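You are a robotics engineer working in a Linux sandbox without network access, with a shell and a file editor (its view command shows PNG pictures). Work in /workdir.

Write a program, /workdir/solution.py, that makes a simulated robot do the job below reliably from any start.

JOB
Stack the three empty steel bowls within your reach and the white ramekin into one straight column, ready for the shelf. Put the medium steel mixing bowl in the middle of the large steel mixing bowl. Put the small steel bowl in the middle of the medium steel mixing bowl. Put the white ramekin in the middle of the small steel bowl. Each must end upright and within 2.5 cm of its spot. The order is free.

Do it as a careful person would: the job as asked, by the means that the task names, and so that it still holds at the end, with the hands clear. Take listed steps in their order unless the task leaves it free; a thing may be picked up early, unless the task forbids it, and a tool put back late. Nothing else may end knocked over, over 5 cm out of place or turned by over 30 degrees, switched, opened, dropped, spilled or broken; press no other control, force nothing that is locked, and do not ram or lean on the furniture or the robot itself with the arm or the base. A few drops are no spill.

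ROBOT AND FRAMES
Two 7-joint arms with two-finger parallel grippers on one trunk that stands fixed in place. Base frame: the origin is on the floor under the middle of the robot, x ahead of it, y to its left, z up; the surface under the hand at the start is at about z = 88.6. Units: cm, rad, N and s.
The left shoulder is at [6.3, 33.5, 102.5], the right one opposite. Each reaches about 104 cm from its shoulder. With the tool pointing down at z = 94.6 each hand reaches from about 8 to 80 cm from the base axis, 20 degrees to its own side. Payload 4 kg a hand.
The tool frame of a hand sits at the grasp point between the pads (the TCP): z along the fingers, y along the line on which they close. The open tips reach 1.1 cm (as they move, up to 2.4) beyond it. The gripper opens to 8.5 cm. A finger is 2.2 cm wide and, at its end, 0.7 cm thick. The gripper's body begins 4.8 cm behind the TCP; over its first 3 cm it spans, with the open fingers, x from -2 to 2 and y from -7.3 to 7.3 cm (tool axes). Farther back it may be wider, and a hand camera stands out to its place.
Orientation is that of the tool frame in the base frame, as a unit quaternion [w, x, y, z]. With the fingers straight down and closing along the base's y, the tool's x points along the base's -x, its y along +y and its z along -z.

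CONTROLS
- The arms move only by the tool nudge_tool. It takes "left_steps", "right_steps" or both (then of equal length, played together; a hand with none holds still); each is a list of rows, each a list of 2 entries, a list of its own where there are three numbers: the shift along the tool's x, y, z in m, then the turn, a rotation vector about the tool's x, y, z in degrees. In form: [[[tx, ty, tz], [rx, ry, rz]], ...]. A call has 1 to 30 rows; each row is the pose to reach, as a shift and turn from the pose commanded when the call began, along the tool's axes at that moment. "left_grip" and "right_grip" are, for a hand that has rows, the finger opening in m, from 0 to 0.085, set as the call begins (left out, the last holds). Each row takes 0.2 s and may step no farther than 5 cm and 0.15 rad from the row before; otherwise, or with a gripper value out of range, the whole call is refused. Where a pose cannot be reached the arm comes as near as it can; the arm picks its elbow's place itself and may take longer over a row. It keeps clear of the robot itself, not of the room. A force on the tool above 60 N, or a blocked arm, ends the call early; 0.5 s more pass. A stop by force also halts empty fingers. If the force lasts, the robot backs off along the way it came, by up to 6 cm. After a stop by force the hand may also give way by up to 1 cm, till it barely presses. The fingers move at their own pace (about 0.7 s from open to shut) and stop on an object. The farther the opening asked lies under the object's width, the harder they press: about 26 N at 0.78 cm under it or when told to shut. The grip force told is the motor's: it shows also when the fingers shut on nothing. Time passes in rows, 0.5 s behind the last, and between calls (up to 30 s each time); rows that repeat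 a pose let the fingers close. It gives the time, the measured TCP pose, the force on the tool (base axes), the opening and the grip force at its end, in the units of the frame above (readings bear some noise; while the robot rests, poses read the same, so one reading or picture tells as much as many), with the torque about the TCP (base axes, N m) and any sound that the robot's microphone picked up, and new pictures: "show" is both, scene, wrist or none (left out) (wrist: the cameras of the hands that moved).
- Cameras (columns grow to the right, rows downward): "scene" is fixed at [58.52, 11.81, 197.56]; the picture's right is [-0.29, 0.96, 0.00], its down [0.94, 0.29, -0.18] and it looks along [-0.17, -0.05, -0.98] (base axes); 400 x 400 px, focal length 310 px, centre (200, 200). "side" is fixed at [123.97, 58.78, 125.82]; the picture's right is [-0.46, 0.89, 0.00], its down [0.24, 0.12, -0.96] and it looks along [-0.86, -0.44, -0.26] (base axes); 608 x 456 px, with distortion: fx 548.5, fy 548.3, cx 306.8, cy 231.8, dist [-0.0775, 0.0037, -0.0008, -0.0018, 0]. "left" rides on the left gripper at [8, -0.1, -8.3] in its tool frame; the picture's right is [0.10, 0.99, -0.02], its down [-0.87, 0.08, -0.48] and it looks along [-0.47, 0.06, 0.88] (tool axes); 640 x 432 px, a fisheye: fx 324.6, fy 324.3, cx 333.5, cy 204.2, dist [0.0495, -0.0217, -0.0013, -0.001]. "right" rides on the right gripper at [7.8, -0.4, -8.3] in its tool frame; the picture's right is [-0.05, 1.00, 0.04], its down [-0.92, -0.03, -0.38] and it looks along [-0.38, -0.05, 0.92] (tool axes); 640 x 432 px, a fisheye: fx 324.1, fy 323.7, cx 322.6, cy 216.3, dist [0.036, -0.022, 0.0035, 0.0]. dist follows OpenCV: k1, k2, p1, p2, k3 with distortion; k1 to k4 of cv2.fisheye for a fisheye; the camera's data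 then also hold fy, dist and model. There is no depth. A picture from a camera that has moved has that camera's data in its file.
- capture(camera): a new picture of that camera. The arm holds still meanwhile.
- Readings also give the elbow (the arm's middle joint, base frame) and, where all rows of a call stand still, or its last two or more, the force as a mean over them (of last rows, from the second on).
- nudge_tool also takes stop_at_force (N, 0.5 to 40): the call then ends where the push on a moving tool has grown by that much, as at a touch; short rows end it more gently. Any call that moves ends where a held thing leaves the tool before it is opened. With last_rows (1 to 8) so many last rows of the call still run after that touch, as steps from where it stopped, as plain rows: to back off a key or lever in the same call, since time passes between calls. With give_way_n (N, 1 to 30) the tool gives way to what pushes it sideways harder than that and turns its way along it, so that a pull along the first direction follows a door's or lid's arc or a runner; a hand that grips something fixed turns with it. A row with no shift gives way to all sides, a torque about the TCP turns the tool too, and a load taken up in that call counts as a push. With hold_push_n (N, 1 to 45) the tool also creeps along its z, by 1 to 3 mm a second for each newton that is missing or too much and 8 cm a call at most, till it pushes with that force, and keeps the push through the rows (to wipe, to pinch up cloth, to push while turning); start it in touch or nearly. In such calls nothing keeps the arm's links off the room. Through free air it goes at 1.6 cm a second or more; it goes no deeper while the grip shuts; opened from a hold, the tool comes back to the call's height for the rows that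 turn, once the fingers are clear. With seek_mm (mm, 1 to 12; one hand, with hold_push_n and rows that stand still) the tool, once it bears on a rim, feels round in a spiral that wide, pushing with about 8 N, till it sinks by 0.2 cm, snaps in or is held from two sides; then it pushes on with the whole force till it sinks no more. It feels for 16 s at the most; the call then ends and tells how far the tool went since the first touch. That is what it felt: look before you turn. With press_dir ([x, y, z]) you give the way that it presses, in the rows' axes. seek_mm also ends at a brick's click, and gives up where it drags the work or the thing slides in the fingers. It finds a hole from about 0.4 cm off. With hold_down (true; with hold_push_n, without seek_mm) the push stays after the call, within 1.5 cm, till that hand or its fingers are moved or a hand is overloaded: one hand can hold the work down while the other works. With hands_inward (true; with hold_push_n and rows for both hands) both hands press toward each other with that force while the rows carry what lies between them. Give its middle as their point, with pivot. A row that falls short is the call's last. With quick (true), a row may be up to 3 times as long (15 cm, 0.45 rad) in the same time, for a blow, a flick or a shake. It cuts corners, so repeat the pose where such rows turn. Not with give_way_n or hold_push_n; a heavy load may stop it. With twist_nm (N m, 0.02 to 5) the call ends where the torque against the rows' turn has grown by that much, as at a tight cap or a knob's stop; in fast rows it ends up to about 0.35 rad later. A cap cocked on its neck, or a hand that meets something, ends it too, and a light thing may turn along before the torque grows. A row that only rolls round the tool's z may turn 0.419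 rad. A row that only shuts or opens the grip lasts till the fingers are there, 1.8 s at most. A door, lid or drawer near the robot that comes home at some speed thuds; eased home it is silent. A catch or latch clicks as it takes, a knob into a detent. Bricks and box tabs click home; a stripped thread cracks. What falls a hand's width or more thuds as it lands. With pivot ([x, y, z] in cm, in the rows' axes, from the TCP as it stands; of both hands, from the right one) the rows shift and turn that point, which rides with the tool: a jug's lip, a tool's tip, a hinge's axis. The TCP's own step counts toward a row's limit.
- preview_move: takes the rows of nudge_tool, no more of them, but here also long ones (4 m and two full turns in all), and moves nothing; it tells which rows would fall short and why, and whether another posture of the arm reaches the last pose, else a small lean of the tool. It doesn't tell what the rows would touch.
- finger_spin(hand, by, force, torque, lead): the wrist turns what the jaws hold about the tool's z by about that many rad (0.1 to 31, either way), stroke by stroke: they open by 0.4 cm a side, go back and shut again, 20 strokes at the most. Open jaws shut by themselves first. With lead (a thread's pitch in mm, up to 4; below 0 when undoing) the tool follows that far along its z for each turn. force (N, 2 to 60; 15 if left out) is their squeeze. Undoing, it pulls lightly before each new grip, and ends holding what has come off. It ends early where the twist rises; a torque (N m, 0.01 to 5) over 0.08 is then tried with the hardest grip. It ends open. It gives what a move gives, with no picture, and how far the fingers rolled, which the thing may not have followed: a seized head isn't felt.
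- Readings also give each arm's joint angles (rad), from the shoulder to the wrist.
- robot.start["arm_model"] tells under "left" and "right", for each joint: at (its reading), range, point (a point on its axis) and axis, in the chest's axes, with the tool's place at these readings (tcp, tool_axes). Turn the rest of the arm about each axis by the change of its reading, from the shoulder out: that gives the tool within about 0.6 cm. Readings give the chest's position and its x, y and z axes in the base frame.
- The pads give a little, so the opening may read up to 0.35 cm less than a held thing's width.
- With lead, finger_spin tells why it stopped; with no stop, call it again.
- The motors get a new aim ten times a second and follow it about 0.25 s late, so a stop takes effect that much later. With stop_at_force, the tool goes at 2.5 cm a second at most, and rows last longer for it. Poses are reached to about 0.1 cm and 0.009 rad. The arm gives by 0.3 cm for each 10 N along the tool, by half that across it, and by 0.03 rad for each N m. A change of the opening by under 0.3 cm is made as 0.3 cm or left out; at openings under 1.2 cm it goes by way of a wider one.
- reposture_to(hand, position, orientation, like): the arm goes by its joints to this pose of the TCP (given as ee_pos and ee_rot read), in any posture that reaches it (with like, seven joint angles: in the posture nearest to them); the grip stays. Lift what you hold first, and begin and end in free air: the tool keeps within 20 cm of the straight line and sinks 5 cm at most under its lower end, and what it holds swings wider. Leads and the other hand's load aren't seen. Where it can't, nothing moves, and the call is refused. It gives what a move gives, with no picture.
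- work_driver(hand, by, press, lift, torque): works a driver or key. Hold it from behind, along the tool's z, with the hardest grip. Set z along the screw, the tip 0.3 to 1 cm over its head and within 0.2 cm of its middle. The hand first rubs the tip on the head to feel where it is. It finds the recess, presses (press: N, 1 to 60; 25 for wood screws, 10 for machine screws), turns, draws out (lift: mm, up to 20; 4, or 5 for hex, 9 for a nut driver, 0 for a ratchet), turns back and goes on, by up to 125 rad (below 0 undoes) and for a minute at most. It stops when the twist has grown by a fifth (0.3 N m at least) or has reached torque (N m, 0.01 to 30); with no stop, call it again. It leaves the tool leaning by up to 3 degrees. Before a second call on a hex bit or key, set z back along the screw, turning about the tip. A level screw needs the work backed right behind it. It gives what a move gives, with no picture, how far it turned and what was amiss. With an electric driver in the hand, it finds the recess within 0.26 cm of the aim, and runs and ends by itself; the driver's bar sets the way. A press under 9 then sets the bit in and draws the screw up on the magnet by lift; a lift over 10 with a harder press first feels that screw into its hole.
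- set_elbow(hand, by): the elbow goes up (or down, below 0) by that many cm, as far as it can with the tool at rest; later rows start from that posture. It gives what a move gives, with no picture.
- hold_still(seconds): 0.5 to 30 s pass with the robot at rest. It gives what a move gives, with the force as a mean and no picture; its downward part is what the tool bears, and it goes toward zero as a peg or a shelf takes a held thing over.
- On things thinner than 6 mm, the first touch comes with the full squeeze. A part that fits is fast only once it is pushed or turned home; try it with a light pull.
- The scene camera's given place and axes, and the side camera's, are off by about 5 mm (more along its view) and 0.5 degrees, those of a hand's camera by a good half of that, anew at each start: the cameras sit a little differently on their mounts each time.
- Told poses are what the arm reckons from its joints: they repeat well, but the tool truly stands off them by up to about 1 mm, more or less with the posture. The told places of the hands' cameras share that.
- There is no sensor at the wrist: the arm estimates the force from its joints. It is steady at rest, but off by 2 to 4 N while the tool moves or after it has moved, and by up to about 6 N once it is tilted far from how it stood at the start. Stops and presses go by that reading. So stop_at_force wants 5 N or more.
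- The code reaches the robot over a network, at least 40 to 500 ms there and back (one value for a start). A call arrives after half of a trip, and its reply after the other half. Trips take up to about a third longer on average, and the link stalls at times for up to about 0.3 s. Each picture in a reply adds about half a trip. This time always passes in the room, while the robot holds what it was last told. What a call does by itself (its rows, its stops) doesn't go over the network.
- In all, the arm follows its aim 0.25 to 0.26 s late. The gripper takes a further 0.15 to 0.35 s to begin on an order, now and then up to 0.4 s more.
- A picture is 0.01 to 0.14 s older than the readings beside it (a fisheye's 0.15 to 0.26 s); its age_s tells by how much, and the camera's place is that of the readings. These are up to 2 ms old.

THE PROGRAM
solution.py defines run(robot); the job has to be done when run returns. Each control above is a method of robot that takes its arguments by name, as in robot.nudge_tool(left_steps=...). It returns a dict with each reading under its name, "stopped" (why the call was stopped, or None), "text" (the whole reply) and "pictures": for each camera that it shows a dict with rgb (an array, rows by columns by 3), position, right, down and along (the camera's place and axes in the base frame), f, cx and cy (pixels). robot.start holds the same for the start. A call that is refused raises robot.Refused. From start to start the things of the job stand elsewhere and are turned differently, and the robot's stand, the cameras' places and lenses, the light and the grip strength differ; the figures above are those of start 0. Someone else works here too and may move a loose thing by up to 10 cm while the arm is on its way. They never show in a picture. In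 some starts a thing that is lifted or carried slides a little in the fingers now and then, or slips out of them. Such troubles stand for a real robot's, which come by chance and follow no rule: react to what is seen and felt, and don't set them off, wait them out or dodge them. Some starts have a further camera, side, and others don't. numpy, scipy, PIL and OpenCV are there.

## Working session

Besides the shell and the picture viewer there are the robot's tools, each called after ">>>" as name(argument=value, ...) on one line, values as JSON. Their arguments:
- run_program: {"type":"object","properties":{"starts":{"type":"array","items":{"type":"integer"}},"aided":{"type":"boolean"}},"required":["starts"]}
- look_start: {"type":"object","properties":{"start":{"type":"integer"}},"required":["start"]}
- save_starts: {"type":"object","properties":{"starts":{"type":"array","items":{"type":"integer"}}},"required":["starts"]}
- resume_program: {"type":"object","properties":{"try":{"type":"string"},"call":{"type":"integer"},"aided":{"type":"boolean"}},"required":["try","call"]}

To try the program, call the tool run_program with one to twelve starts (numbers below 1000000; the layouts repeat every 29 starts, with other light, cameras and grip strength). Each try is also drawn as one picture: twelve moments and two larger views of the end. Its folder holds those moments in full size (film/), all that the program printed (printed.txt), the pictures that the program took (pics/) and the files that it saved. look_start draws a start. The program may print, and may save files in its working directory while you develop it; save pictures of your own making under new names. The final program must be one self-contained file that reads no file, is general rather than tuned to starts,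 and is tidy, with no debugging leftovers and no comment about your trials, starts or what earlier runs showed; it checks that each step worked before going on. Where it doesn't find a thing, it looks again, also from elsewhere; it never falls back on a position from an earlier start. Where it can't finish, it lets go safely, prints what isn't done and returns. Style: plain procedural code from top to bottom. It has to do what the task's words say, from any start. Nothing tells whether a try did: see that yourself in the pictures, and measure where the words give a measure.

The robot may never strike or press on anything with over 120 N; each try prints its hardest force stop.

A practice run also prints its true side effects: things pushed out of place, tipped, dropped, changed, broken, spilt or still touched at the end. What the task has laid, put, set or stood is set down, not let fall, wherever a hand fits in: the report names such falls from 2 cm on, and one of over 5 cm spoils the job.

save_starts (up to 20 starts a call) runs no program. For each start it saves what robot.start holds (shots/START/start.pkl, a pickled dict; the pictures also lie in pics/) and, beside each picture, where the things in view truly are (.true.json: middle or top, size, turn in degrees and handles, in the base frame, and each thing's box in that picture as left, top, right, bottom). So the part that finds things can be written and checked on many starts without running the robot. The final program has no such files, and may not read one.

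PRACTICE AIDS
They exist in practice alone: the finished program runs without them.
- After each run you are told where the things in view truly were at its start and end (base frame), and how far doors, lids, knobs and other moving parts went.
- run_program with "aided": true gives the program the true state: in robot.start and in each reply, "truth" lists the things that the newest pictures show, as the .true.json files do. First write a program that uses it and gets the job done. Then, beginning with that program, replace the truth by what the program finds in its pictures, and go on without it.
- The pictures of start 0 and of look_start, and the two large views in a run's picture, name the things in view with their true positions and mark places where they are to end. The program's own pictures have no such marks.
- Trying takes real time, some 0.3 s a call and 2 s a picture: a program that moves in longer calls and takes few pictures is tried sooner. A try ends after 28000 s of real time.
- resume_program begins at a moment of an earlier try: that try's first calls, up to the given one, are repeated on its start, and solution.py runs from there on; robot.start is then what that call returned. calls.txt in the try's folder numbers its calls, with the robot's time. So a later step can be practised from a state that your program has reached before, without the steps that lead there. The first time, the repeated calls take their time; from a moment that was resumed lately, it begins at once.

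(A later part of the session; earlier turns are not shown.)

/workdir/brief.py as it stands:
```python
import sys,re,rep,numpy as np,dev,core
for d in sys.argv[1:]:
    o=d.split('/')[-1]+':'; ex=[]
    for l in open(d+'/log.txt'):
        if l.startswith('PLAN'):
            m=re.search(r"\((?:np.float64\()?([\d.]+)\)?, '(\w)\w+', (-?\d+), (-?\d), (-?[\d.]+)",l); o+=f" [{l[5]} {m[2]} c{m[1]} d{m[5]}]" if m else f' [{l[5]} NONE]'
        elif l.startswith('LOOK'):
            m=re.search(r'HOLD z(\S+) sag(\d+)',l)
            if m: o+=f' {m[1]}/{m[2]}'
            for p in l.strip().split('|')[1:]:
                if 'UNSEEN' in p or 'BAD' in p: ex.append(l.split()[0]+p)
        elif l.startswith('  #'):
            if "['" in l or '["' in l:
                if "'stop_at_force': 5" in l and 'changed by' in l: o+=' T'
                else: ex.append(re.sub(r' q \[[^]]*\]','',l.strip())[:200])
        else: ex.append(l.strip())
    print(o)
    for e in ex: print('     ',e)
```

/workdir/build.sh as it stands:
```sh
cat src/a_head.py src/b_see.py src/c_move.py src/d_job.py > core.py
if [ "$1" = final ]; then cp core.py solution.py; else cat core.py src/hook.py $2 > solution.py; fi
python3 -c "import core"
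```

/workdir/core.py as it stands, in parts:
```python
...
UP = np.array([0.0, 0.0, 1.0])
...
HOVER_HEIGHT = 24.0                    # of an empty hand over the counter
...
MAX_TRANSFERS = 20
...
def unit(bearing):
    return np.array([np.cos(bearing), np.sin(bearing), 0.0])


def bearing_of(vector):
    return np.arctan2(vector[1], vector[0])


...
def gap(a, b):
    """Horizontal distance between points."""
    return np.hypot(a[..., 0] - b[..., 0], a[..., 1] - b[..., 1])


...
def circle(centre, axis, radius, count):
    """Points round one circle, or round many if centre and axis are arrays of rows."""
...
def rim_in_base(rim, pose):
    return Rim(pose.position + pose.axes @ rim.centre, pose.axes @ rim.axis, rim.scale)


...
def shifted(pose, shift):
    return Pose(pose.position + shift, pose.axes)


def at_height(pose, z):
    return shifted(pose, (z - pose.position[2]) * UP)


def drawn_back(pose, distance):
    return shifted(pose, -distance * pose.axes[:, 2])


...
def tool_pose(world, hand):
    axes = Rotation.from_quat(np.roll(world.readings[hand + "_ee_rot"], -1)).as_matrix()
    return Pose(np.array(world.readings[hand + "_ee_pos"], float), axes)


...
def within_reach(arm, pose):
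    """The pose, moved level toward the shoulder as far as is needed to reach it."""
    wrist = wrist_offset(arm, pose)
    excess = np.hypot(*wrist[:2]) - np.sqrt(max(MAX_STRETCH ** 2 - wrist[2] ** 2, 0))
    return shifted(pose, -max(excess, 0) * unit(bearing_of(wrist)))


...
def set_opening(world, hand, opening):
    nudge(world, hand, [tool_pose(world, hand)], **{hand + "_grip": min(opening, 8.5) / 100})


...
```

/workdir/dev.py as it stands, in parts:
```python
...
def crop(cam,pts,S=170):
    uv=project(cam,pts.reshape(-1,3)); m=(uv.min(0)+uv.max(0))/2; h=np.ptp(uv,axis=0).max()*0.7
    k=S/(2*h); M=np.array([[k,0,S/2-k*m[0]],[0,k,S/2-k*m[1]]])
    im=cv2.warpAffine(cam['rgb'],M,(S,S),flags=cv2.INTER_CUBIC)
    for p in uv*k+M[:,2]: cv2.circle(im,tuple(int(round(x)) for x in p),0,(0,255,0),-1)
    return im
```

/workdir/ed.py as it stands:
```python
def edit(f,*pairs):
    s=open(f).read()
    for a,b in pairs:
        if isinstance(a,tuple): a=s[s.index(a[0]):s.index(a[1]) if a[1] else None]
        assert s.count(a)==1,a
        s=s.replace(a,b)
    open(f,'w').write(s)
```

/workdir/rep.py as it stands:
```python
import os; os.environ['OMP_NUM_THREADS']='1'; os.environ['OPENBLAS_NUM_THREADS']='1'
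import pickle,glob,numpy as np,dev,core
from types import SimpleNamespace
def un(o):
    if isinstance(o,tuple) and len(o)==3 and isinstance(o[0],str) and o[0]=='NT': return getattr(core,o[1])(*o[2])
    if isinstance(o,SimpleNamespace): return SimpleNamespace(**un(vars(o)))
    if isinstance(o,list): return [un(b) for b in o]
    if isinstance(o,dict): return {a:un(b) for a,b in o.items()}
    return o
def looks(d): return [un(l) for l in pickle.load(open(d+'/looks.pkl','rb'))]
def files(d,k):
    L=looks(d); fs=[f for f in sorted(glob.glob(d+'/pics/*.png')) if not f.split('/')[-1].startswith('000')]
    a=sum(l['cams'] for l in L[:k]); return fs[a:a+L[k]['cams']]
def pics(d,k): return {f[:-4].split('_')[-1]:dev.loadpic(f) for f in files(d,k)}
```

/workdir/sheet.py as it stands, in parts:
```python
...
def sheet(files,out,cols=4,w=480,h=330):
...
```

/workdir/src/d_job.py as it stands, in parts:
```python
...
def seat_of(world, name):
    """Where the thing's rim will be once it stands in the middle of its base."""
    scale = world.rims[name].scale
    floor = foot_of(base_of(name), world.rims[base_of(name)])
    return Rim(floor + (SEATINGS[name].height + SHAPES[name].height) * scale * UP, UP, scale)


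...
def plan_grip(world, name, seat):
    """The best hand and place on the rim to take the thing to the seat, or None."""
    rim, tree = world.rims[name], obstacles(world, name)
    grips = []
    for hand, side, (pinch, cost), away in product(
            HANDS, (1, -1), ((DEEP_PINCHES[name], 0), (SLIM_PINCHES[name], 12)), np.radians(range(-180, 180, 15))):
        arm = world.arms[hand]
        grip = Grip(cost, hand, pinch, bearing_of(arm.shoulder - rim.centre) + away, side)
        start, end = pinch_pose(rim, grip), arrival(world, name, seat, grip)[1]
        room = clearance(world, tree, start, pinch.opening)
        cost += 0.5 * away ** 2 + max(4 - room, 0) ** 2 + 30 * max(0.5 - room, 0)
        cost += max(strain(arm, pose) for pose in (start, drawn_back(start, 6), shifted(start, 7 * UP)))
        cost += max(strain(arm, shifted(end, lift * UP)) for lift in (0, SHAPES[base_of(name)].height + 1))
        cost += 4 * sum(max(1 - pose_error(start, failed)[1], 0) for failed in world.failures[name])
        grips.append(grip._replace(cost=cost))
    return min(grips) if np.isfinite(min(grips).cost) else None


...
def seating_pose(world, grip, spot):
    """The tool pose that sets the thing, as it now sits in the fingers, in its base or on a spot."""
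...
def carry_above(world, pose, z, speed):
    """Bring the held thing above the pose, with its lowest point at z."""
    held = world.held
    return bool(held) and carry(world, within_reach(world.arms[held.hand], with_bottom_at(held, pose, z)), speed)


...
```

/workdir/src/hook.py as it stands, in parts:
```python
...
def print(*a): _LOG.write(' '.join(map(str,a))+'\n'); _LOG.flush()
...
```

```bash
cd /workdir && grep -E "LOOK(0|3|5|8|19|25) " runs/010_start34/log.txt | cut -c1-200; grep -E "#9[2-9] " runs/010_start34/log.txt | cut -c1-330; python3 - <<'E'
from ed import edit
edit('src/d_job.py',
('''(start, drawn_back(start, 6), shifted(start, 7 * UP)))''','''(start, drawn_back(start, 6), shifted(start, 7 * UP),
                                                  within_reach(arm, at_height(start, world.counter_z + HOVER_HEIGHT))))'''))
E
cat > src/drop.py <<'E'

# development only: open the fingers part way through a carry, to practise the recovery
_place0=place; _D={}
def place(w,grip,spot,z):
    if not _D: _D['rs']=np.random.default_rng(int(w.robot.start['pictures']['scene']['rgb'].sum()))
    n=w.held.name
    if DROP.get(n,0) and not spot:
        DROP[n]-=1; dist=_D['rs'].uniform(*DIST); p=seating_pose(w,grip,spot); a=w.rims[n].centre; b=seat_of(w,n).centre
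        p=shifted(p,min(dist,gap(a,b))*unit(bearing_of(a-b))); w.failures[n].clear()
        if carry_above(w,p,z,14):
            print('DROP',n,round(dist,1))
            h=w.held; w.held=None; set_opening(w,h.hand,5); w.unsettled.add(n); w.rims[n]=rim_in_base(h.rim,tool_pose(w,h.hand))
        return False
    return _place0(w,grip,spot,z)
DROP={'medium bowl':1,'small bowl':1,'ramekin':3}; DIST=(4,20); MAX_TRANSFERS=30
E
python3 - <<'E'
from ed import edit
edit('/workdir/brief.py',("            for p in l.strip()","""            if ex and ex[-1].startswith('DROP') and '->' not in ex[-1]: ex[-1]+=' -> tilts '+' '.join(re.findall(r't\\d+\\((\\d+)\\)',l))+' '+l.split()[0]
            for p in l.strip()"""),("            if \"['\" in l or","            if l.strip().endswith(\"['heard: thud']\"): pass\n            elif \"['\" in l or"))
E
sh build.sh dev src/drop.py
```

```text
LOOK0 #8 2.7s | l 0.44/0.00 t1(0) e+0.7-0.8-0.2 BAD | m 0.66/0.18 t0(0) e+0.3+0.1+0.2 | s 0.69/0.16 t2(0) e+0.3-0.1+0.3 | r 0.62/0.12 t1(0) e+0.4-0.1+0.0
LOOK3 #24 3.2s | l 0.43/0.28 t0(0) e+0.3+0.1-0.0 | m 0.54/0.47 t0(0) e+0.1+0.1+0.0 | s 0.58/0.22 t1(0) e+0.2-0.1+0.1 | r 0.49/0.29 t3(0) e+0.3-0.0+0.0
LOOK5 #34 2.9s | l UNSEEN 0.26/0.19 t1(0) e+0.0-0.9-0.3 | m 0.58/0.42 t0(0) e+0.1+0.1+0.1 | s 0.75/0.19 t1(0) e+0.2-0.1+0.1 | r 0.42/0.18 t0(0) e+0.4+0.1+0.2
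LOOK8 #53 2.9s | l 0.38/0.34 t1(0) e+0.1+0.1+0.2 | m* 0.49/0.31 t7(8) e+0.2+0.1+0.2 | s 0.59/0.21 t4(0) e+0.2-0.0+0.3 | r 0.59/0.18 t1(0) e+0.2+0.3+0.3 HOLD z-1.8 sag2 lean19
LOOK19 #125 2.9s | l 0.40/0.24 t1(0) e+0.1-1.0-0.2 BAD | m 0.48/0.32 t0(0) e+0.1-0.1+0.4 | s* 0.49/0.00 t8(8) e-0.0-0.1+0.4 | r 0.60/0.41 t2(0) e+0.0+0.3+0.3 HOLD z-0.5 sag3 lean18
LOOK25 #164 2.7s | l 0.44/0.29 t1(0) e-0.1-0.0+0.1 | m 0.59/0.35 t1(0) e-0.0-0.1+0.3 | s 0.50/0.22 t1(0) e-0.0-0.0+0.3 | r* 0.49/0.00 t0(0) e-0.1-0.1+0.3 HOLD z0.1 sag1 lean3
  #92 185.4 nudge r n17 {'right_grip': 0.04} [56.5, -33.59, 114.12] F [0.6, -0.6, -0.3] w 4.03 0.0 q [-0.3, 0.7, -0.6, 0.6, 0.1, 2.1, 0.8] 
LOOK14 #96 2.7s | l 0.44/0.33 t1(0) e-0.1-0.0+0.1 | m 0.58/0.30 t1(0) e-0.1-0.1+0.3 | s 0.51/0.21 t1(0) e-0.1+0.1+0.6 | r 0.65/0.21 t1(0) e+0.0-0.0+0.2
  #97 190.1 nudge r n16 {'stop_at_force': 10} [56.49, -33.6, 114.13] F [0.7, -0.4, -0.4] w 4.03 0.0 q [-0.3, 0.7, -0.6, 0.6, 0.1, 2.0, 0.8] ['right hand out of reach, approached as far as the arm can: row 1 (row 1: joint 6 at its end (1 is at the shoulder); short by 0.3 cm and 0.035 rad)']
  #98 191.2 nudge r n10  [56.13, -33.66, 114.67] F [3.3, 0.9, 2.0] w 4.03 0.2 q [-0.3, 0.7, -0.4, 0.6, 0.0, 2.1, 0.8] ['right hand out of reach, approached as far as the arm can: row 2 (row 2: joint 6 at its end (1 is at the shoulder); short by 0.5 cm and 0.0 rad)']
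```

>>> run_program(starts=[38,39,40,41,42,43,44,45], aided=true)

```text
start 38: the program ran to its end; ended at 372 s after 201 calls; force stops 0; side effects: ramekin tipped; ramekin was dropped, not set down; picture: runs/011_start38/film.png
truly, at the start (base frame, cm): steel mixing bowl middle [62.5, 0.2, 93.8], turned 160.0 degrees; line bowl top [45.0, -32.0, 89.8], turned -91.0 degrees; small steel bowl middle [39.2, 14.5, 92.2], turned 97.0 degrees; bowl m top [62.5, 0.2, 89.8], turned 160.0 degrees; ramekin middle [34.9, 1.6, 91.5], turned 155.0 degrees; bowl s top [39.2, 14.5, 89.8], turned 97.0 degrees; red tumbler middle [41.1, 34.5, 96.2], turned -176.0 degrees; large steel mixing bowl middle [45.0, -32.0, 95.2], turned -91.0 degrees; white vinegar bottle middle [40.1, 55.0, 101.5], turned -173.0 degrees
truly, at the end (base frame, cm): steel mixing bowl middle [44.8, -32.5, 94.2], turned 146.0 degrees; line bowl top [44.8, -32.6, 89.8], turned -89.0 degrees; small steel bowl middle [45.3, -32.4, 93.0], turned -146.0 degrees; bowl m top [44.8, -32.5, 90.2], turned 146.0 degrees; ramekin middle [32.8, -17.0, 93.3], turned 163.0 degrees; bowl s top [45.3, -32.4, 90.6], turned -146.0 degrees; white vinegar bottle middle [40.1, 55.0, 101.5], turned -173.0 degrees; red tumbler middle [41.1, 34.5, 96.2], turned -176.0 degrees; large steel mixing bowl middle [44.8, -32.6, 95.2], turned -89.0 degrees

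start 39: the program ran to its end; ended at 459 s after 224 calls; force stops 0; side effects: bowl s tipped; ramekin was dropped, not set down; picture: runs/011_start39/film.png
truly, at the start (base frame, cm): steel mixing bowl middle [84.1, 13.5, 92.8], turned -9.0 degrees; line bowl top [47.2, -16.1, 88.8], turned 93.0 degrees; small steel bowl middle [39.4, 31.0, 91.2], turned 11.0 degrees; bowl m top [84.1, 13.5, 88.8], turned -9.0 degrees; ramekin middle [42.1, 13.6, 90.5], turned 80.0 degrees; bowl s top [39.4, 31.0, 88.8], turned 11.0 degrees; large steel mixing bowl middle [47.2, -16.1, 94.2], turned 93.0 degrees; red tumbler middle [40.4, 45.1, 95.1], turned -151.0 degrees; white vinegar bottle middle [43.9, 59.3, 101.4], turned -136.0 degrees; garlic powder jar middle [78.8, -29.6, 97.5], turned -126.0 degrees
truly, at the end (base frame, cm): steel mixing bowl middle [47.9, -17.2, 93.2], turned -88.0 degrees; line bowl top [47.9, -17.3, 88.8], turned 92.0 degrees; small steel bowl middle [48.9, -17.0, 94.2], turned 16.0 degrees; bowl m top [47.9, -17.2, 89.2], turned -88.0 degrees; ramekin middle [47.9, -13.9, 93.0], turned 36.0 degrees; bowl s top [49.8, -19.0, 93.3], turned 16.0 degrees; white vinegar bottle middle [43.9, 59.3, 101.4], turned -136.0 degrees; red tumbler middle [40.4, 45.1, 95.1], turned -151.0 degrees

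start 40: the program ran to its end; ended at 891 s after 441 calls; force stops 0; side effects: none; picture: runs/011_start40/film.png
truly, at the start (base frame, cm): steel mixing bowl middle [66.1, 9.3, 94.0], turned 172.0 degrees; line bowl top [46.8, -24.7, 90.0], turned -176.0 degrees; small steel bowl middle [41.9, 17.2, 92.4], turned 118.0 degrees; bowl m top [66.1, 9.3, 90.0], turned 172.0 degrees; ramekin middle [38.2, 2.3, 91.7], turned -11.0 degrees; bowl s top [41.9, 17.2, 90.0], turned 118.0 degrees; large steel mixing bowl middle [46.8, -24.7, 95.4], turned -176.0 degrees; red tumbler middle [45.3, 38.9, 96.3], turned 154.0 degrees
truly, at the end (base frame, cm): steel mixing bowl middle [47.1, -24.4, 94.4], turned 132.0 degrees; line bowl top [47.1, -24.5, 90.0], turned -176.0 degrees; small steel bowl middle [47.0, -24.9, 93.2], turned 74.0 degrees; bowl m top [47.1, -24.4, 90.4], turned 132.0 degrees; ramekin middle [47.0, -24.9, 93.8], turned 101.0 degrees; bowl s top [47.0, -24.9, 90.8], turned 74.0 degrees; red tumbler middle [45.3, 38.9, 96.3], turned 154.0 degrees; white vinegar bottle middle [35.3, 61.0, 101.4], turned -168.0 degrees; large steel mixing bowl middle [47.1, -24.5, 95.4], turned -176.0 degrees

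start 41: the program ran to its end; ended at 263 s after 135 calls; force stops 0; side effects: bowl s tipped; bowl s was dropped, not set down; picture: runs/011_start41/film.png
truly, at the start (base frame, cm): steel mixing bowl middle [60.1, 8.2, 92.7], turned 165.0 degrees; line bowl top [45.5, -25.7, 88.6], turned -65.0 degrees; small steel bowl middle [34.5, 17.9, 91.0], turned -20.0 degrees; bowl m top [60.1, 8.2, 88.6], turned 165.0 degrees; ramekin middle [32.6, 1.8, 90.4], turned 125.0 degrees; bowl s top [34.5, 17.9, 88.6], turned -20.0 degrees; large steel mixing bowl middle [45.5, -25.7, 94.0], turned -65.0 degrees; red tumbler middle [35.2, 32.8, 95.0], turned 171.0 degrees
truly, at the end (base frame, cm): steel mixing bowl middle [45.6, -25.3, 93.1], turned 171.0 degrees; small steel bowl middle [45.2, -26.4, 92.5], turned 65.0 degrees; ramekin middle [32.6, 1.8, 90.4], turned 125.0 degrees; bowl s top [45.3, -26.2, 94.8], turned 65.0 degrees; white vinegar bottle middle [32.0, 62.9, 101.7], turned 175.0 degrees; red tumbler middle [35.2, 32.8, 95.0], turned 171.0 degrees; large steel mixing bowl middle [45.7, -25.1, 94.0], turned -72.0 degrees

start 42: the program ran to its end; ended at 1466 s after 820 calls; force stops 0; side effects: bowl s tipped; ramekin was dropped, not set down; picture: runs/011_start42/film.png
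truly, at the start (base frame, cm): steel mixing bowl middle [74.5, 4.2, 93.0], turned 177.0 degrees; line bowl top [46.5, -28.7, 89.0], turned -88.0 degrees; small steel bowl middle [44.9, 19.0, 91.4], turned -68.0 degrees; bowl m top [74.5, 4.2, 89.0], turned 177.0 degrees; ramekin middle [48.1, -1.2, 90.7], turned 95.0 degrees; bowl s top [44.9, 19.0, 89.0], turned -68.0 degrees; large steel mixing bowl middle [46.5, -28.7, 94.4], turned -88.0 degrees; red tumbler middle [40.9, 40.8, 95.4], turned -168.0 degrees; garlic powder jar middle [73.9, -40.7, 98.3], turned -90.0 degrees
truly, at the end (base frame, cm): steel mixing bowl middle [46.0, -27.4, 93.4], turned -172.0 degrees; line bowl top [46.1, -27.5, 89.0], turned -86.0 degrees; small steel bowl middle [46.0, -33.4, 94.4], turned 1.0 degrees; bowl m top [46.0, -27.4, 89.4], turned -172.0 degrees; ramekin middle [47.1, -25.5, 92.0], turned 114.0 degrees; bowl s top [45.7, -35.6, 93.6], turned 1.0 degrees; red tumbler middle [40.9, 40.8, 95.4], turned -168.0 degrees; white vinegar bottle middle [51.1, 59.8, 101.5], turned -132.0 degrees; large steel mixing bowl middle [46.1, -27.5, 94.4], turned -86.0 degrees

start 43: the program ran to its end; ended at 307 s after 154 calls; force stops 0; side effects: bowl s tipped; bowl s was dropped, not set down; picture: runs/011_start43/film.png
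truly, at the start (base frame, cm): steel mixing bowl middle [71.3, 9.5, 94.2], turned 12.0 degrees; line bowl top [56.7, -25.2, 90.1], turned -167.0 degrees; small steel bowl middle [44.0, 22.7, 92.5], turned 75.0 degrees; bowl m top [71.3, 9.5, 90.1], turned 12.0 degrees; ramekin middle [41.0, 0.7, 91.9], turned 117.0 degrees; bowl s top [44.0, 22.7, 90.1], turned 75.0 degrees; red tumbler middle [37.8, 37.9, 96.5], turned 159.0 degrees; large steel mixing bowl middle [56.7, -25.2, 95.5], turned -167.0 degrees
truly, at the end (base frame, cm): steel mixing bowl middle [56.7, -26.1, 94.6], turned 35.0 degrees; small steel bowl middle [57.4, -26.5, 94.0], turned 19.0 degrees; ramekin middle [41.0, 0.7, 91.9], turned 117.0 degrees; bowl s top [57.2, -26.4, 96.3], turned 19.0 degrees; white vinegar bottle middle [32.1, 67.4, 101.8], turned -171.0 degrees; red tumbler middle [37.8, 37.9, 96.5], turned 159.0 degrees

start 44: the program ran to its end; ended at 431 s after 215 calls; force stops 0; side effects: bowl s tipped; bowl m was dropped, not set down; ramekin was dropped, not set down; picture: runs/011_start44/film.png
truly, at the start (base frame, cm): steel mixing bowl middle [65.1, 13.9, 94.3], turned -180.0 degrees; line bowl top [42.5, -27.5, 90.2], turned 101.0 degrees; small steel bowl middle [43.8, 24.6, 92.6], turned 6.0 degrees; bowl m top [65.1, 13.9, 90.2], turned -180.0 degrees; ramekin middle [34.3, 10.8, 92.0], turned 92.0 degrees; bowl s top [43.8, 24.6, 90.2], turned 6.0 degrees; red tumbler middle [46.6, 43.6, 96.6], turned -146.0 degrees; large steel mixing bowl middle [42.5, -27.5, 95.6], turned 101.0 degrees; white vinegar bottle middle [40.9, 63.1, 102.3], turned 136.0 degrees
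truly, at the end (base frame, cm): steel mixing bowl middle [42.6, -27.8, 94.7], turned 137.0 degrees; line bowl top [42.7, -27.9, 90.2], turned 100.0 degrees; small steel bowl middle [47.6, -31.0, 95.7], turned -159.0 degrees; bowl m top [42.6, -27.8, 90.6], turned 137.0 degrees; ramekin middle [40.7, -27.1, 93.0], turned -25.0 degrees; white vinegar bottle middle [40.9, 63.1, 102.3], turned 136.0 degrees; red tumbler middle [46.6, 43.6, 96.6], turned -146.0 degrees; large steel mixing bowl middle [42.7, -27.9, 95.6], turned 100.0 degrees

start 45: the program ran to its end; ended at 1104 s after 555 calls; force stops 0; side effects: line bowl was pushed out of place; bowl m was dropped, not set down; picture: runs/011_start45/film.png
truly, at the start (base frame, cm): steel mixing bowl middle [67.0, 16.9, 92.4], turned 102.0 degrees; line bowl top [54.4, -13.3, 88.4], turned 165.0 degrees; small steel bowl middle [38.9, 35.8, 90.8], turned 87.0 degrees; bowl m top [67.0, 16.9, 88.4], turned 102.0 degrees; ramekin middle [45.9, 17.6, 90.1], turned 74.0 degrees; bowl s top [38.9, 35.8, 88.4], turned 87.0 degrees; large steel mixing bowl middle [54.4, -13.3, 93.8], turned 165.0 degrees; red tumbler middle [40.0, 50.9, 94.8], turned -179.0 degrees; white vinegar bottle middle [39.5, 65.9, 101.1], turned 147.0 degrees
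truly, at the end (base frame, cm): steel mixing bowl middle [55.8, -18.5, 92.8], turned 39.0 degrees; line bowl top [55.9, -18.5, 88.4], turned 165.0 degrees; small steel bowl middle [55.1, -18.6, 91.6], turned 84.0 degrees; bowl m top [55.8, -18.5, 88.8], turned 39.0 degrees; ramekin middle [55.1, -18.7, 92.2], turned 166.0 degrees; bowl s top [55.1, -18.6, 89.2], turned 84.0 degrees; red tumbler middle [40.0, 50.9, 94.8], turned -179.0 degrees; white vinegar bottle middle [39.5, 65.9, 101.1], turned 147.0 degrees; large steel mixing bowl middle [55.9, -18.5, 93.8], turned 165.0 degrees
```

```bash
cd /workdir && python3 brief.py runs/011_* | grep -v -E "UNSEEN|BAD" | sed -E 's/ -?[0-9.]+\/[0-9]+//g' | cut -c1-420 | awk '/^ +#/{n++; if(n>6) next; $0=substr($0,1,170)} /^0/{n=0} {print}'; python3 - <<'E'
import rep,sheet,dev,core,numpy as np
ims=[]
for s,n in ((38,'ramekin'),(39,'small bowl'),(41,'small bowl'),(42,'small bowl'),(43,'small bowl'),(44,'small bowl')):
    d=f'runs/011_start{s}'; L=rep.looks(d); k=len(L)-(3 if s!=42 else 1); P=rep.pics(d,k); t=L[k]['truth']; print(s,[(m[0],t[dev.N[m]]['tilt']) for m in core.NAMES if dev.N[m] in t])
    for c in core.CAMERAS: ims.append(dev.crop(P[c],core.circle(np.array(t[dev.N[n]]['centre']),core.UP,12,8),220))
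sheet.sheet(ims,'pics/a.png',8,220,220)
E
```

```text
011_start38: [m r c0.2 d1.8] [m r c2.0 d1.8] T [s r c0.1 d0.5] [s r c0.3 d0.5] [s r c17.9 d-0.4] T [r r c0.0 d-0.2]
      DROP medium bowl 16.7 -> tilts 0 48 0 0 LOOK4
      DROP small bowl 14.1 -> tilts 0 0 0 0 LOOK17
      DROP ramekin 17.6 -> tilts 0 0 0 94 LOOK27
      Not done: the ramekin is not seen to stand in the middle of the small bowl.
011_start39: [m l c1.8 d1.8] [m r c24.3 d1.8] [m r c32.1 d1.8] [m l c26.9 d1.8] [m r c37.5 d1.8] [s l c0.7 d0.5] [s l c0.7 d0.5] [s r c0.0 d0.5] T [r l c1.1 d-0.2]
      DROP medium bowl 13.9 -> tilts 0 0 0 0 LOOK4
      #48 102.1 nudge r n11 {'stop_at_force': 8} [42.42, -4.21, 98.84] F [1.3, 1.1, 5.9] w 5.75 0.4 ["stopped in row 8 (right hand): the force on the tool changed by as m
      #60 124.2 nudge r n13 {'stop_at_force': 10} [42.13, -31.4, 102.7] F [-0.7, 0.5, 2.7] w 5.05 0.1 ["stopped in row 13 (right hand): the force on the tool changed by a
      #74 152.1 nudge l n13 {'stop_at_force': 10} [42.33, -5.07, 102.93] F [0.5, -0.8, 2.7] w 5.0 0.1 ["stopped in row 13 (left hand): the force on the tool changed by as
      #88 181.5 nudge r n13 {'stop_at_force': 10} [53.06, -31.49, 102.8] F [-0.5, -0.1, 3.4] w 5.05 0.3 ["stopped in row 13 (right hand): the force on the tool changed by
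      DROP small bowl 19.5 -> tilts 0 0 25 0 LOOK20
      DROP ramekin 4.6 -> tilts 0 0 68 12 LOOK30
      Not done: the small bowl is not seen to stand in the middle of the medium bowl.
      Not done: the ramekin is not seen to stand in the middle of the small bowl.
011_start40: [m r c0.1 d1.8] [m r c28.7 d1.8] [m r c26.0 d1.8] [m r c27.0 d1.8] [m r c29.2 d1.8] [s r c0.0 d0.5] [s r c0.1 d0.5] T [r r c0.0 d-0.2] [r r c0.6 d-0.2] [r r c7.9 d-0.2] T [s r c15.6 d-0.4] T [r r c1.2 d-0.2] [r r c1.6 d-0.2] [r r c3.0 d-0.2] T [r r c1.1 d-0.2] T
      DROP medium bowl 5.2 -> tilts 0 0 0 0 LOOK4
      #40 96.5 nudge r n13 {'stop_at_force': 10} [36.63, -34.19, 104.15] F [1.4, -0.3, 1.6] w 4.99 0.1 ["stopped in row 13 (right hand): the force on the tool changed by 
      #52 119.7 nudge r n13 {'stop_at_force': 10} [35.4, -17.0, 104.16] F [1.7, -1.9, 1.1] w 4.99 0.1 ["stopped in row 13 (right hand): the force on the tool changed by a
      #64 140.7 nudge r n13 {'stop_at_force': 10} [44.45, -10.91, 104.04] F [-0.3, -0.6, 1.9] w 5.04 0.1 ["stopped in row 13 (right hand): the force on the tool changed b
      #76 162.2 nudge r n13 {'stop_at_force': 10} [49.95, -38.74, 104.04] F [1.0, -0.3, 2.5] w 5.04 0.0 ["stopped in row 13 (right hand): the force on the tool changed by
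      DROP small bowl 16.4 -> tilts 0 0 0 0 LOOK16
      #163 324.4 nudge r n12  [35.54, -0.67, 98.58] F [-0.5, -1.3, -0.3] w 0.0 17.0 ['stopped in row 5 (right hand): the held thing left the tool; the commanded pose is n
      DROP ramekin 11.3 -> tilts 0 0 6 33 LOOK29
      DROP ramekin 15.4 -> tilts 0 0 0 0 LOOK48
      DROP ramekin 4.0 -> tilts 0 0 35 23 LOOK52
      #392 803.7 nudge r n5  [42.35, 0.93, 124.17] F [0.8, -1.3, 0.7] w 1.73 0.1 ['right hand out of reach, approached as far as the arm can: row 5 (row 5: joint 6 at its
011_start41: [m r c0.3 d1.8] [m r c0.3 d1.8] [m r c22.1 d-0.3] T [s r c0.0 d0.5]
      DROP medium bowl 9.7 -> tilts 0 4 0 0 LOOK7
      DROP small bowl 10.2 -> tilts 0 0 174 0 LOOK17
      Not done: the small bowl is not seen to stand in the middle of the medium bowl.
      Not done: the ramekin is not seen to stand in the middle of the small bowl.
011_start42: [m r c1.2 d1.8] [m l c1.5 d1.8] T [s r c0.2 d0.5] [s r c22.6 d-0.4] T [r r c0.2 d-0.2] [r r c3.8 d-0.2] T [s r c17.6 d0.5] T [r r c0.6 d-0.2] [r r c9.5 d-0.2] T [r r c6.9 d-0.2] T [s r c9.0 d0.5] T [r r c0.6 d-0.2] [r l c7.7 d-0.2] [r l c6.2 d-0.2] [r l c8.6 d-0.2] [r l c12.5 d-0.2] [r l c16.0 d-0.2] [r l c19.5 d-0.2] [r l c21.4 d-0.2] [r l c23.8 d-0.2] [r l c18.9 d-0.2] [r l c29.2 d-0.2] [r l c30.0 d-0.
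      DROP medium bowl 16.0 -> tilts 0 0 0 0 LOOK4
      DROP small bowl 4.8 -> tilts 0 0 0 0 LOOK14
      DROP ramekin 13.4 -> tilts 0 0 34 15 LOOK24
      DROP ramekin 11.9 -> tilts 0 0 8 43 LOOK44
      #317 593.1 nudge r n23  [45.31, -1.55, 107.5] F [-1.5, -0.1, -1.7] w 0.68 31.6 ['right hand out of reach, approached as far as the arm can: row 21 (row 21: joint 1 
      #319 595.3 nudge r n4  [45.38, -1.55, 107.6] F [-1.7, -0.7, -2.2] w 0.68 31.6 ['right hand out of reach, approached as far as the arm can: row 2 (row 2: joint 1 at 
      #321 597.6 nudge r n4  [45.49, -1.46, 107.54] F [-0.5, -0.5, -2.8] w 0.68 31.5 ['right hand out of reach, approached as far as the arm can: row 2 (row 2: joint 1 at
      DROP ramekin 8.1 -> tilts 0 0 68 4 LOOK69
      #756 1363.9 nudge r n10  [47.03, -23.05, 115.26] F [0.7, -0.3, -0.9] w 3.6 0.0 ['right hand out of reach, approached as far as the arm can: row 7 (row 7: joint 6 at
      #761 1368.7 nudge r n5  [47.0, -23.1, 115.56] F [0.6, 0.1, -0.5] w 3.6 0.0 ['right hand out of reach, approached as far as the arm can: row 1 (row 1: joint 6 at its
      Not done: the small bowl is not seen to stand in the middle of the medium bowl.
      Not done: the ramekin is not seen to stand in the middle of the small bowl.
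011_start43: [m r c1.4 d1.8] [m r c2.5 d1.8] T [s r c1.0 d0.5] [s r c0.0 d0.5]
      DROP medium bowl 18.3 -> tilts 0 0 0 0 LOOK4
      DROP small bowl 11.2 -> tilts 0 0 174 0 LOOK14
      Not done: the small bowl is not seen to stand in the middle of the medium bowl.
      Not done: the ramekin is not seen to stand in the middle of the small bowl.
011_start44: [m l c0.7 d1.8] [m r c0.4 d1.8] [m r c25.7 d1.8] [m r c23.2 d1.8] [m r c25.4 d1.8] [m r c25.2 d1.8] [s l c2.2 d0.5] [s r c16.9 d0.5] T [r r c0.1 d-0.2]
      DROP medium bowl 12.1 -> tilts 0 0 0 0 LOOK7
      #59 126.3 nudge r n13 {'stop_at_force': 10} [28.0, -26.12, 104.44] F [1.0, -1.6, -1.6] w 5.04 0.1 ["stopped in row 13 (right hand): the force on the tool changed by
      #71 147.4 nudge r n13 {'stop_at_force': 10} [31.35, -36.34, 104.47] F [-0.2, -2.2, 2.0] w 5.04 0.3 ["stopped in row 13 (right hand): the force on the tool changed b
      #83 167.5 nudge r n13 {'stop_at_force': 10} [33.69, -16.48, 104.26] F [1.4, -1.5, -0.3] w 5.04 0.0 ["stopped in row 13 (right hand): the force on the tool changed b
      #95 188.2 nudge r n13 {'stop_at_force': 10} [28.58, -29.83, 104.49] F [1.6, -2.0, 1.0] w 5.04 0.1 ["stopped in row 13 (right hand): the force on the tool changed by
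      DROP small bowl 10.5 -> tilts 0 0 0 0 LOOK19
      DROP ramekin 6.1 -> tilts 0 0 69 4 LOOK29
      Not done: the small bowl is not seen to stand in the middle of the medium bowl.
      Not done: the ramekin is not seen to stand in the middle of the small bowl.
011_start45: [m l c0.0 d1.8] [m r c21.9 d1.8] [m r c21.0 d1.8] [m r c20.0 d1.8] [m r c23.1 d1.8] [s l c0.8 d0.5] [s r c12.3 d0.5] T [r l c1.4 d-0.2] [r r c10.4 d-0.2] T [s r c12.4 d0.5] T [r l c1.4 d-0.2] [r r c32.7 d-0.2] [r l c39.7 d-0.2] [r r c44.0 d-0.2] [r r c37.8 d-0.2] [r r c41.5 d-0.2] [r l c41.7 d-0.2] [r r c45.0 d-0.2] [r r c40.1 d-0.2] [r r c1.4 d-0.2] T [s r c9.7 d0.5] T [r r c2.7 d-0.2] T
      DROP medium bowl 13.4 -> tilts 0 0 0 LOOK4
      #42 94.1 nudge r n13 {'stop_at_force': 10} [52.57, -26.93, 102.58] F [-1.6, -0.7, 1.9] w 5.0 0.0 ["stopped in row 13 (right hand): the force on the tool changed by 
      #54 115.0 nudge r n13 {'stop_at_force': 10} [43.03, -21.65, 102.58] F [-1.2, -1.5, 3.7] w 5.04 0.0 ["stopped in row 13 (right hand): the force on the tool changed b
      #66 138.6 nudge r n13 {'stop_at_force': 10} [41.22, -18.35, 102.58] F [-0.5, -0.4, 3.3] w 5.0 0.1 ["stopped in row 13 (right hand): the force on the tool changed by
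      #78 162.8 nudge r n13 {'stop_at_force': 10} [41.14, -18.37, 102.59] F [-0.1, 1.3, 3.1] w 5.0 0.1 ["stopped in row 13 (right hand): the force on the tool changed by 
      DROP small bowl 5.9 -> tilts 0 0 0 LOOK16
      DROP ramekin 9.0 -> tilts 0 42 29 LOOK26
      DROP ramekin 19.2 -> tilts 0 0 0 LOOK45
      #302 613.5 nudge r n18 {'stop_at_force': 10} [45.26, 2.03, 101.88] F [0.5, -2.5, 5.7] w 3.6 0.4 ["stopped in row 14 (right hand): the force on the tool changed by a
      #309 625.0 nudge r n5  [43.44, 0.58, 122.64] F [0.7, -0.4, 1.4] w 3.6 0.1 ['right hand out of reach, approached as far as the arm can: row 5 (row 5: joint 6 at its 
      DROP ramekin 8.0 -> tilts 0 0 35 16 LOOK63
38 [('l', 0), ('m', 0), ('s', 0), ('r', 94)]
39 [('l', 0), ('m', 0), ('s', 68), ('r', 12)]
41 [('l', 0), ('m', 0), ('s', 174), ('r', 0)]
42 [('l', 0), ('m', 0), ('s', 68), ('r', 4)]
43 [('l', 0), ('m', 0), ('s', 174), ('r', 0)]
44 [('l', 0), ('m', 0), ('s', 69), ('r', 4)]
```

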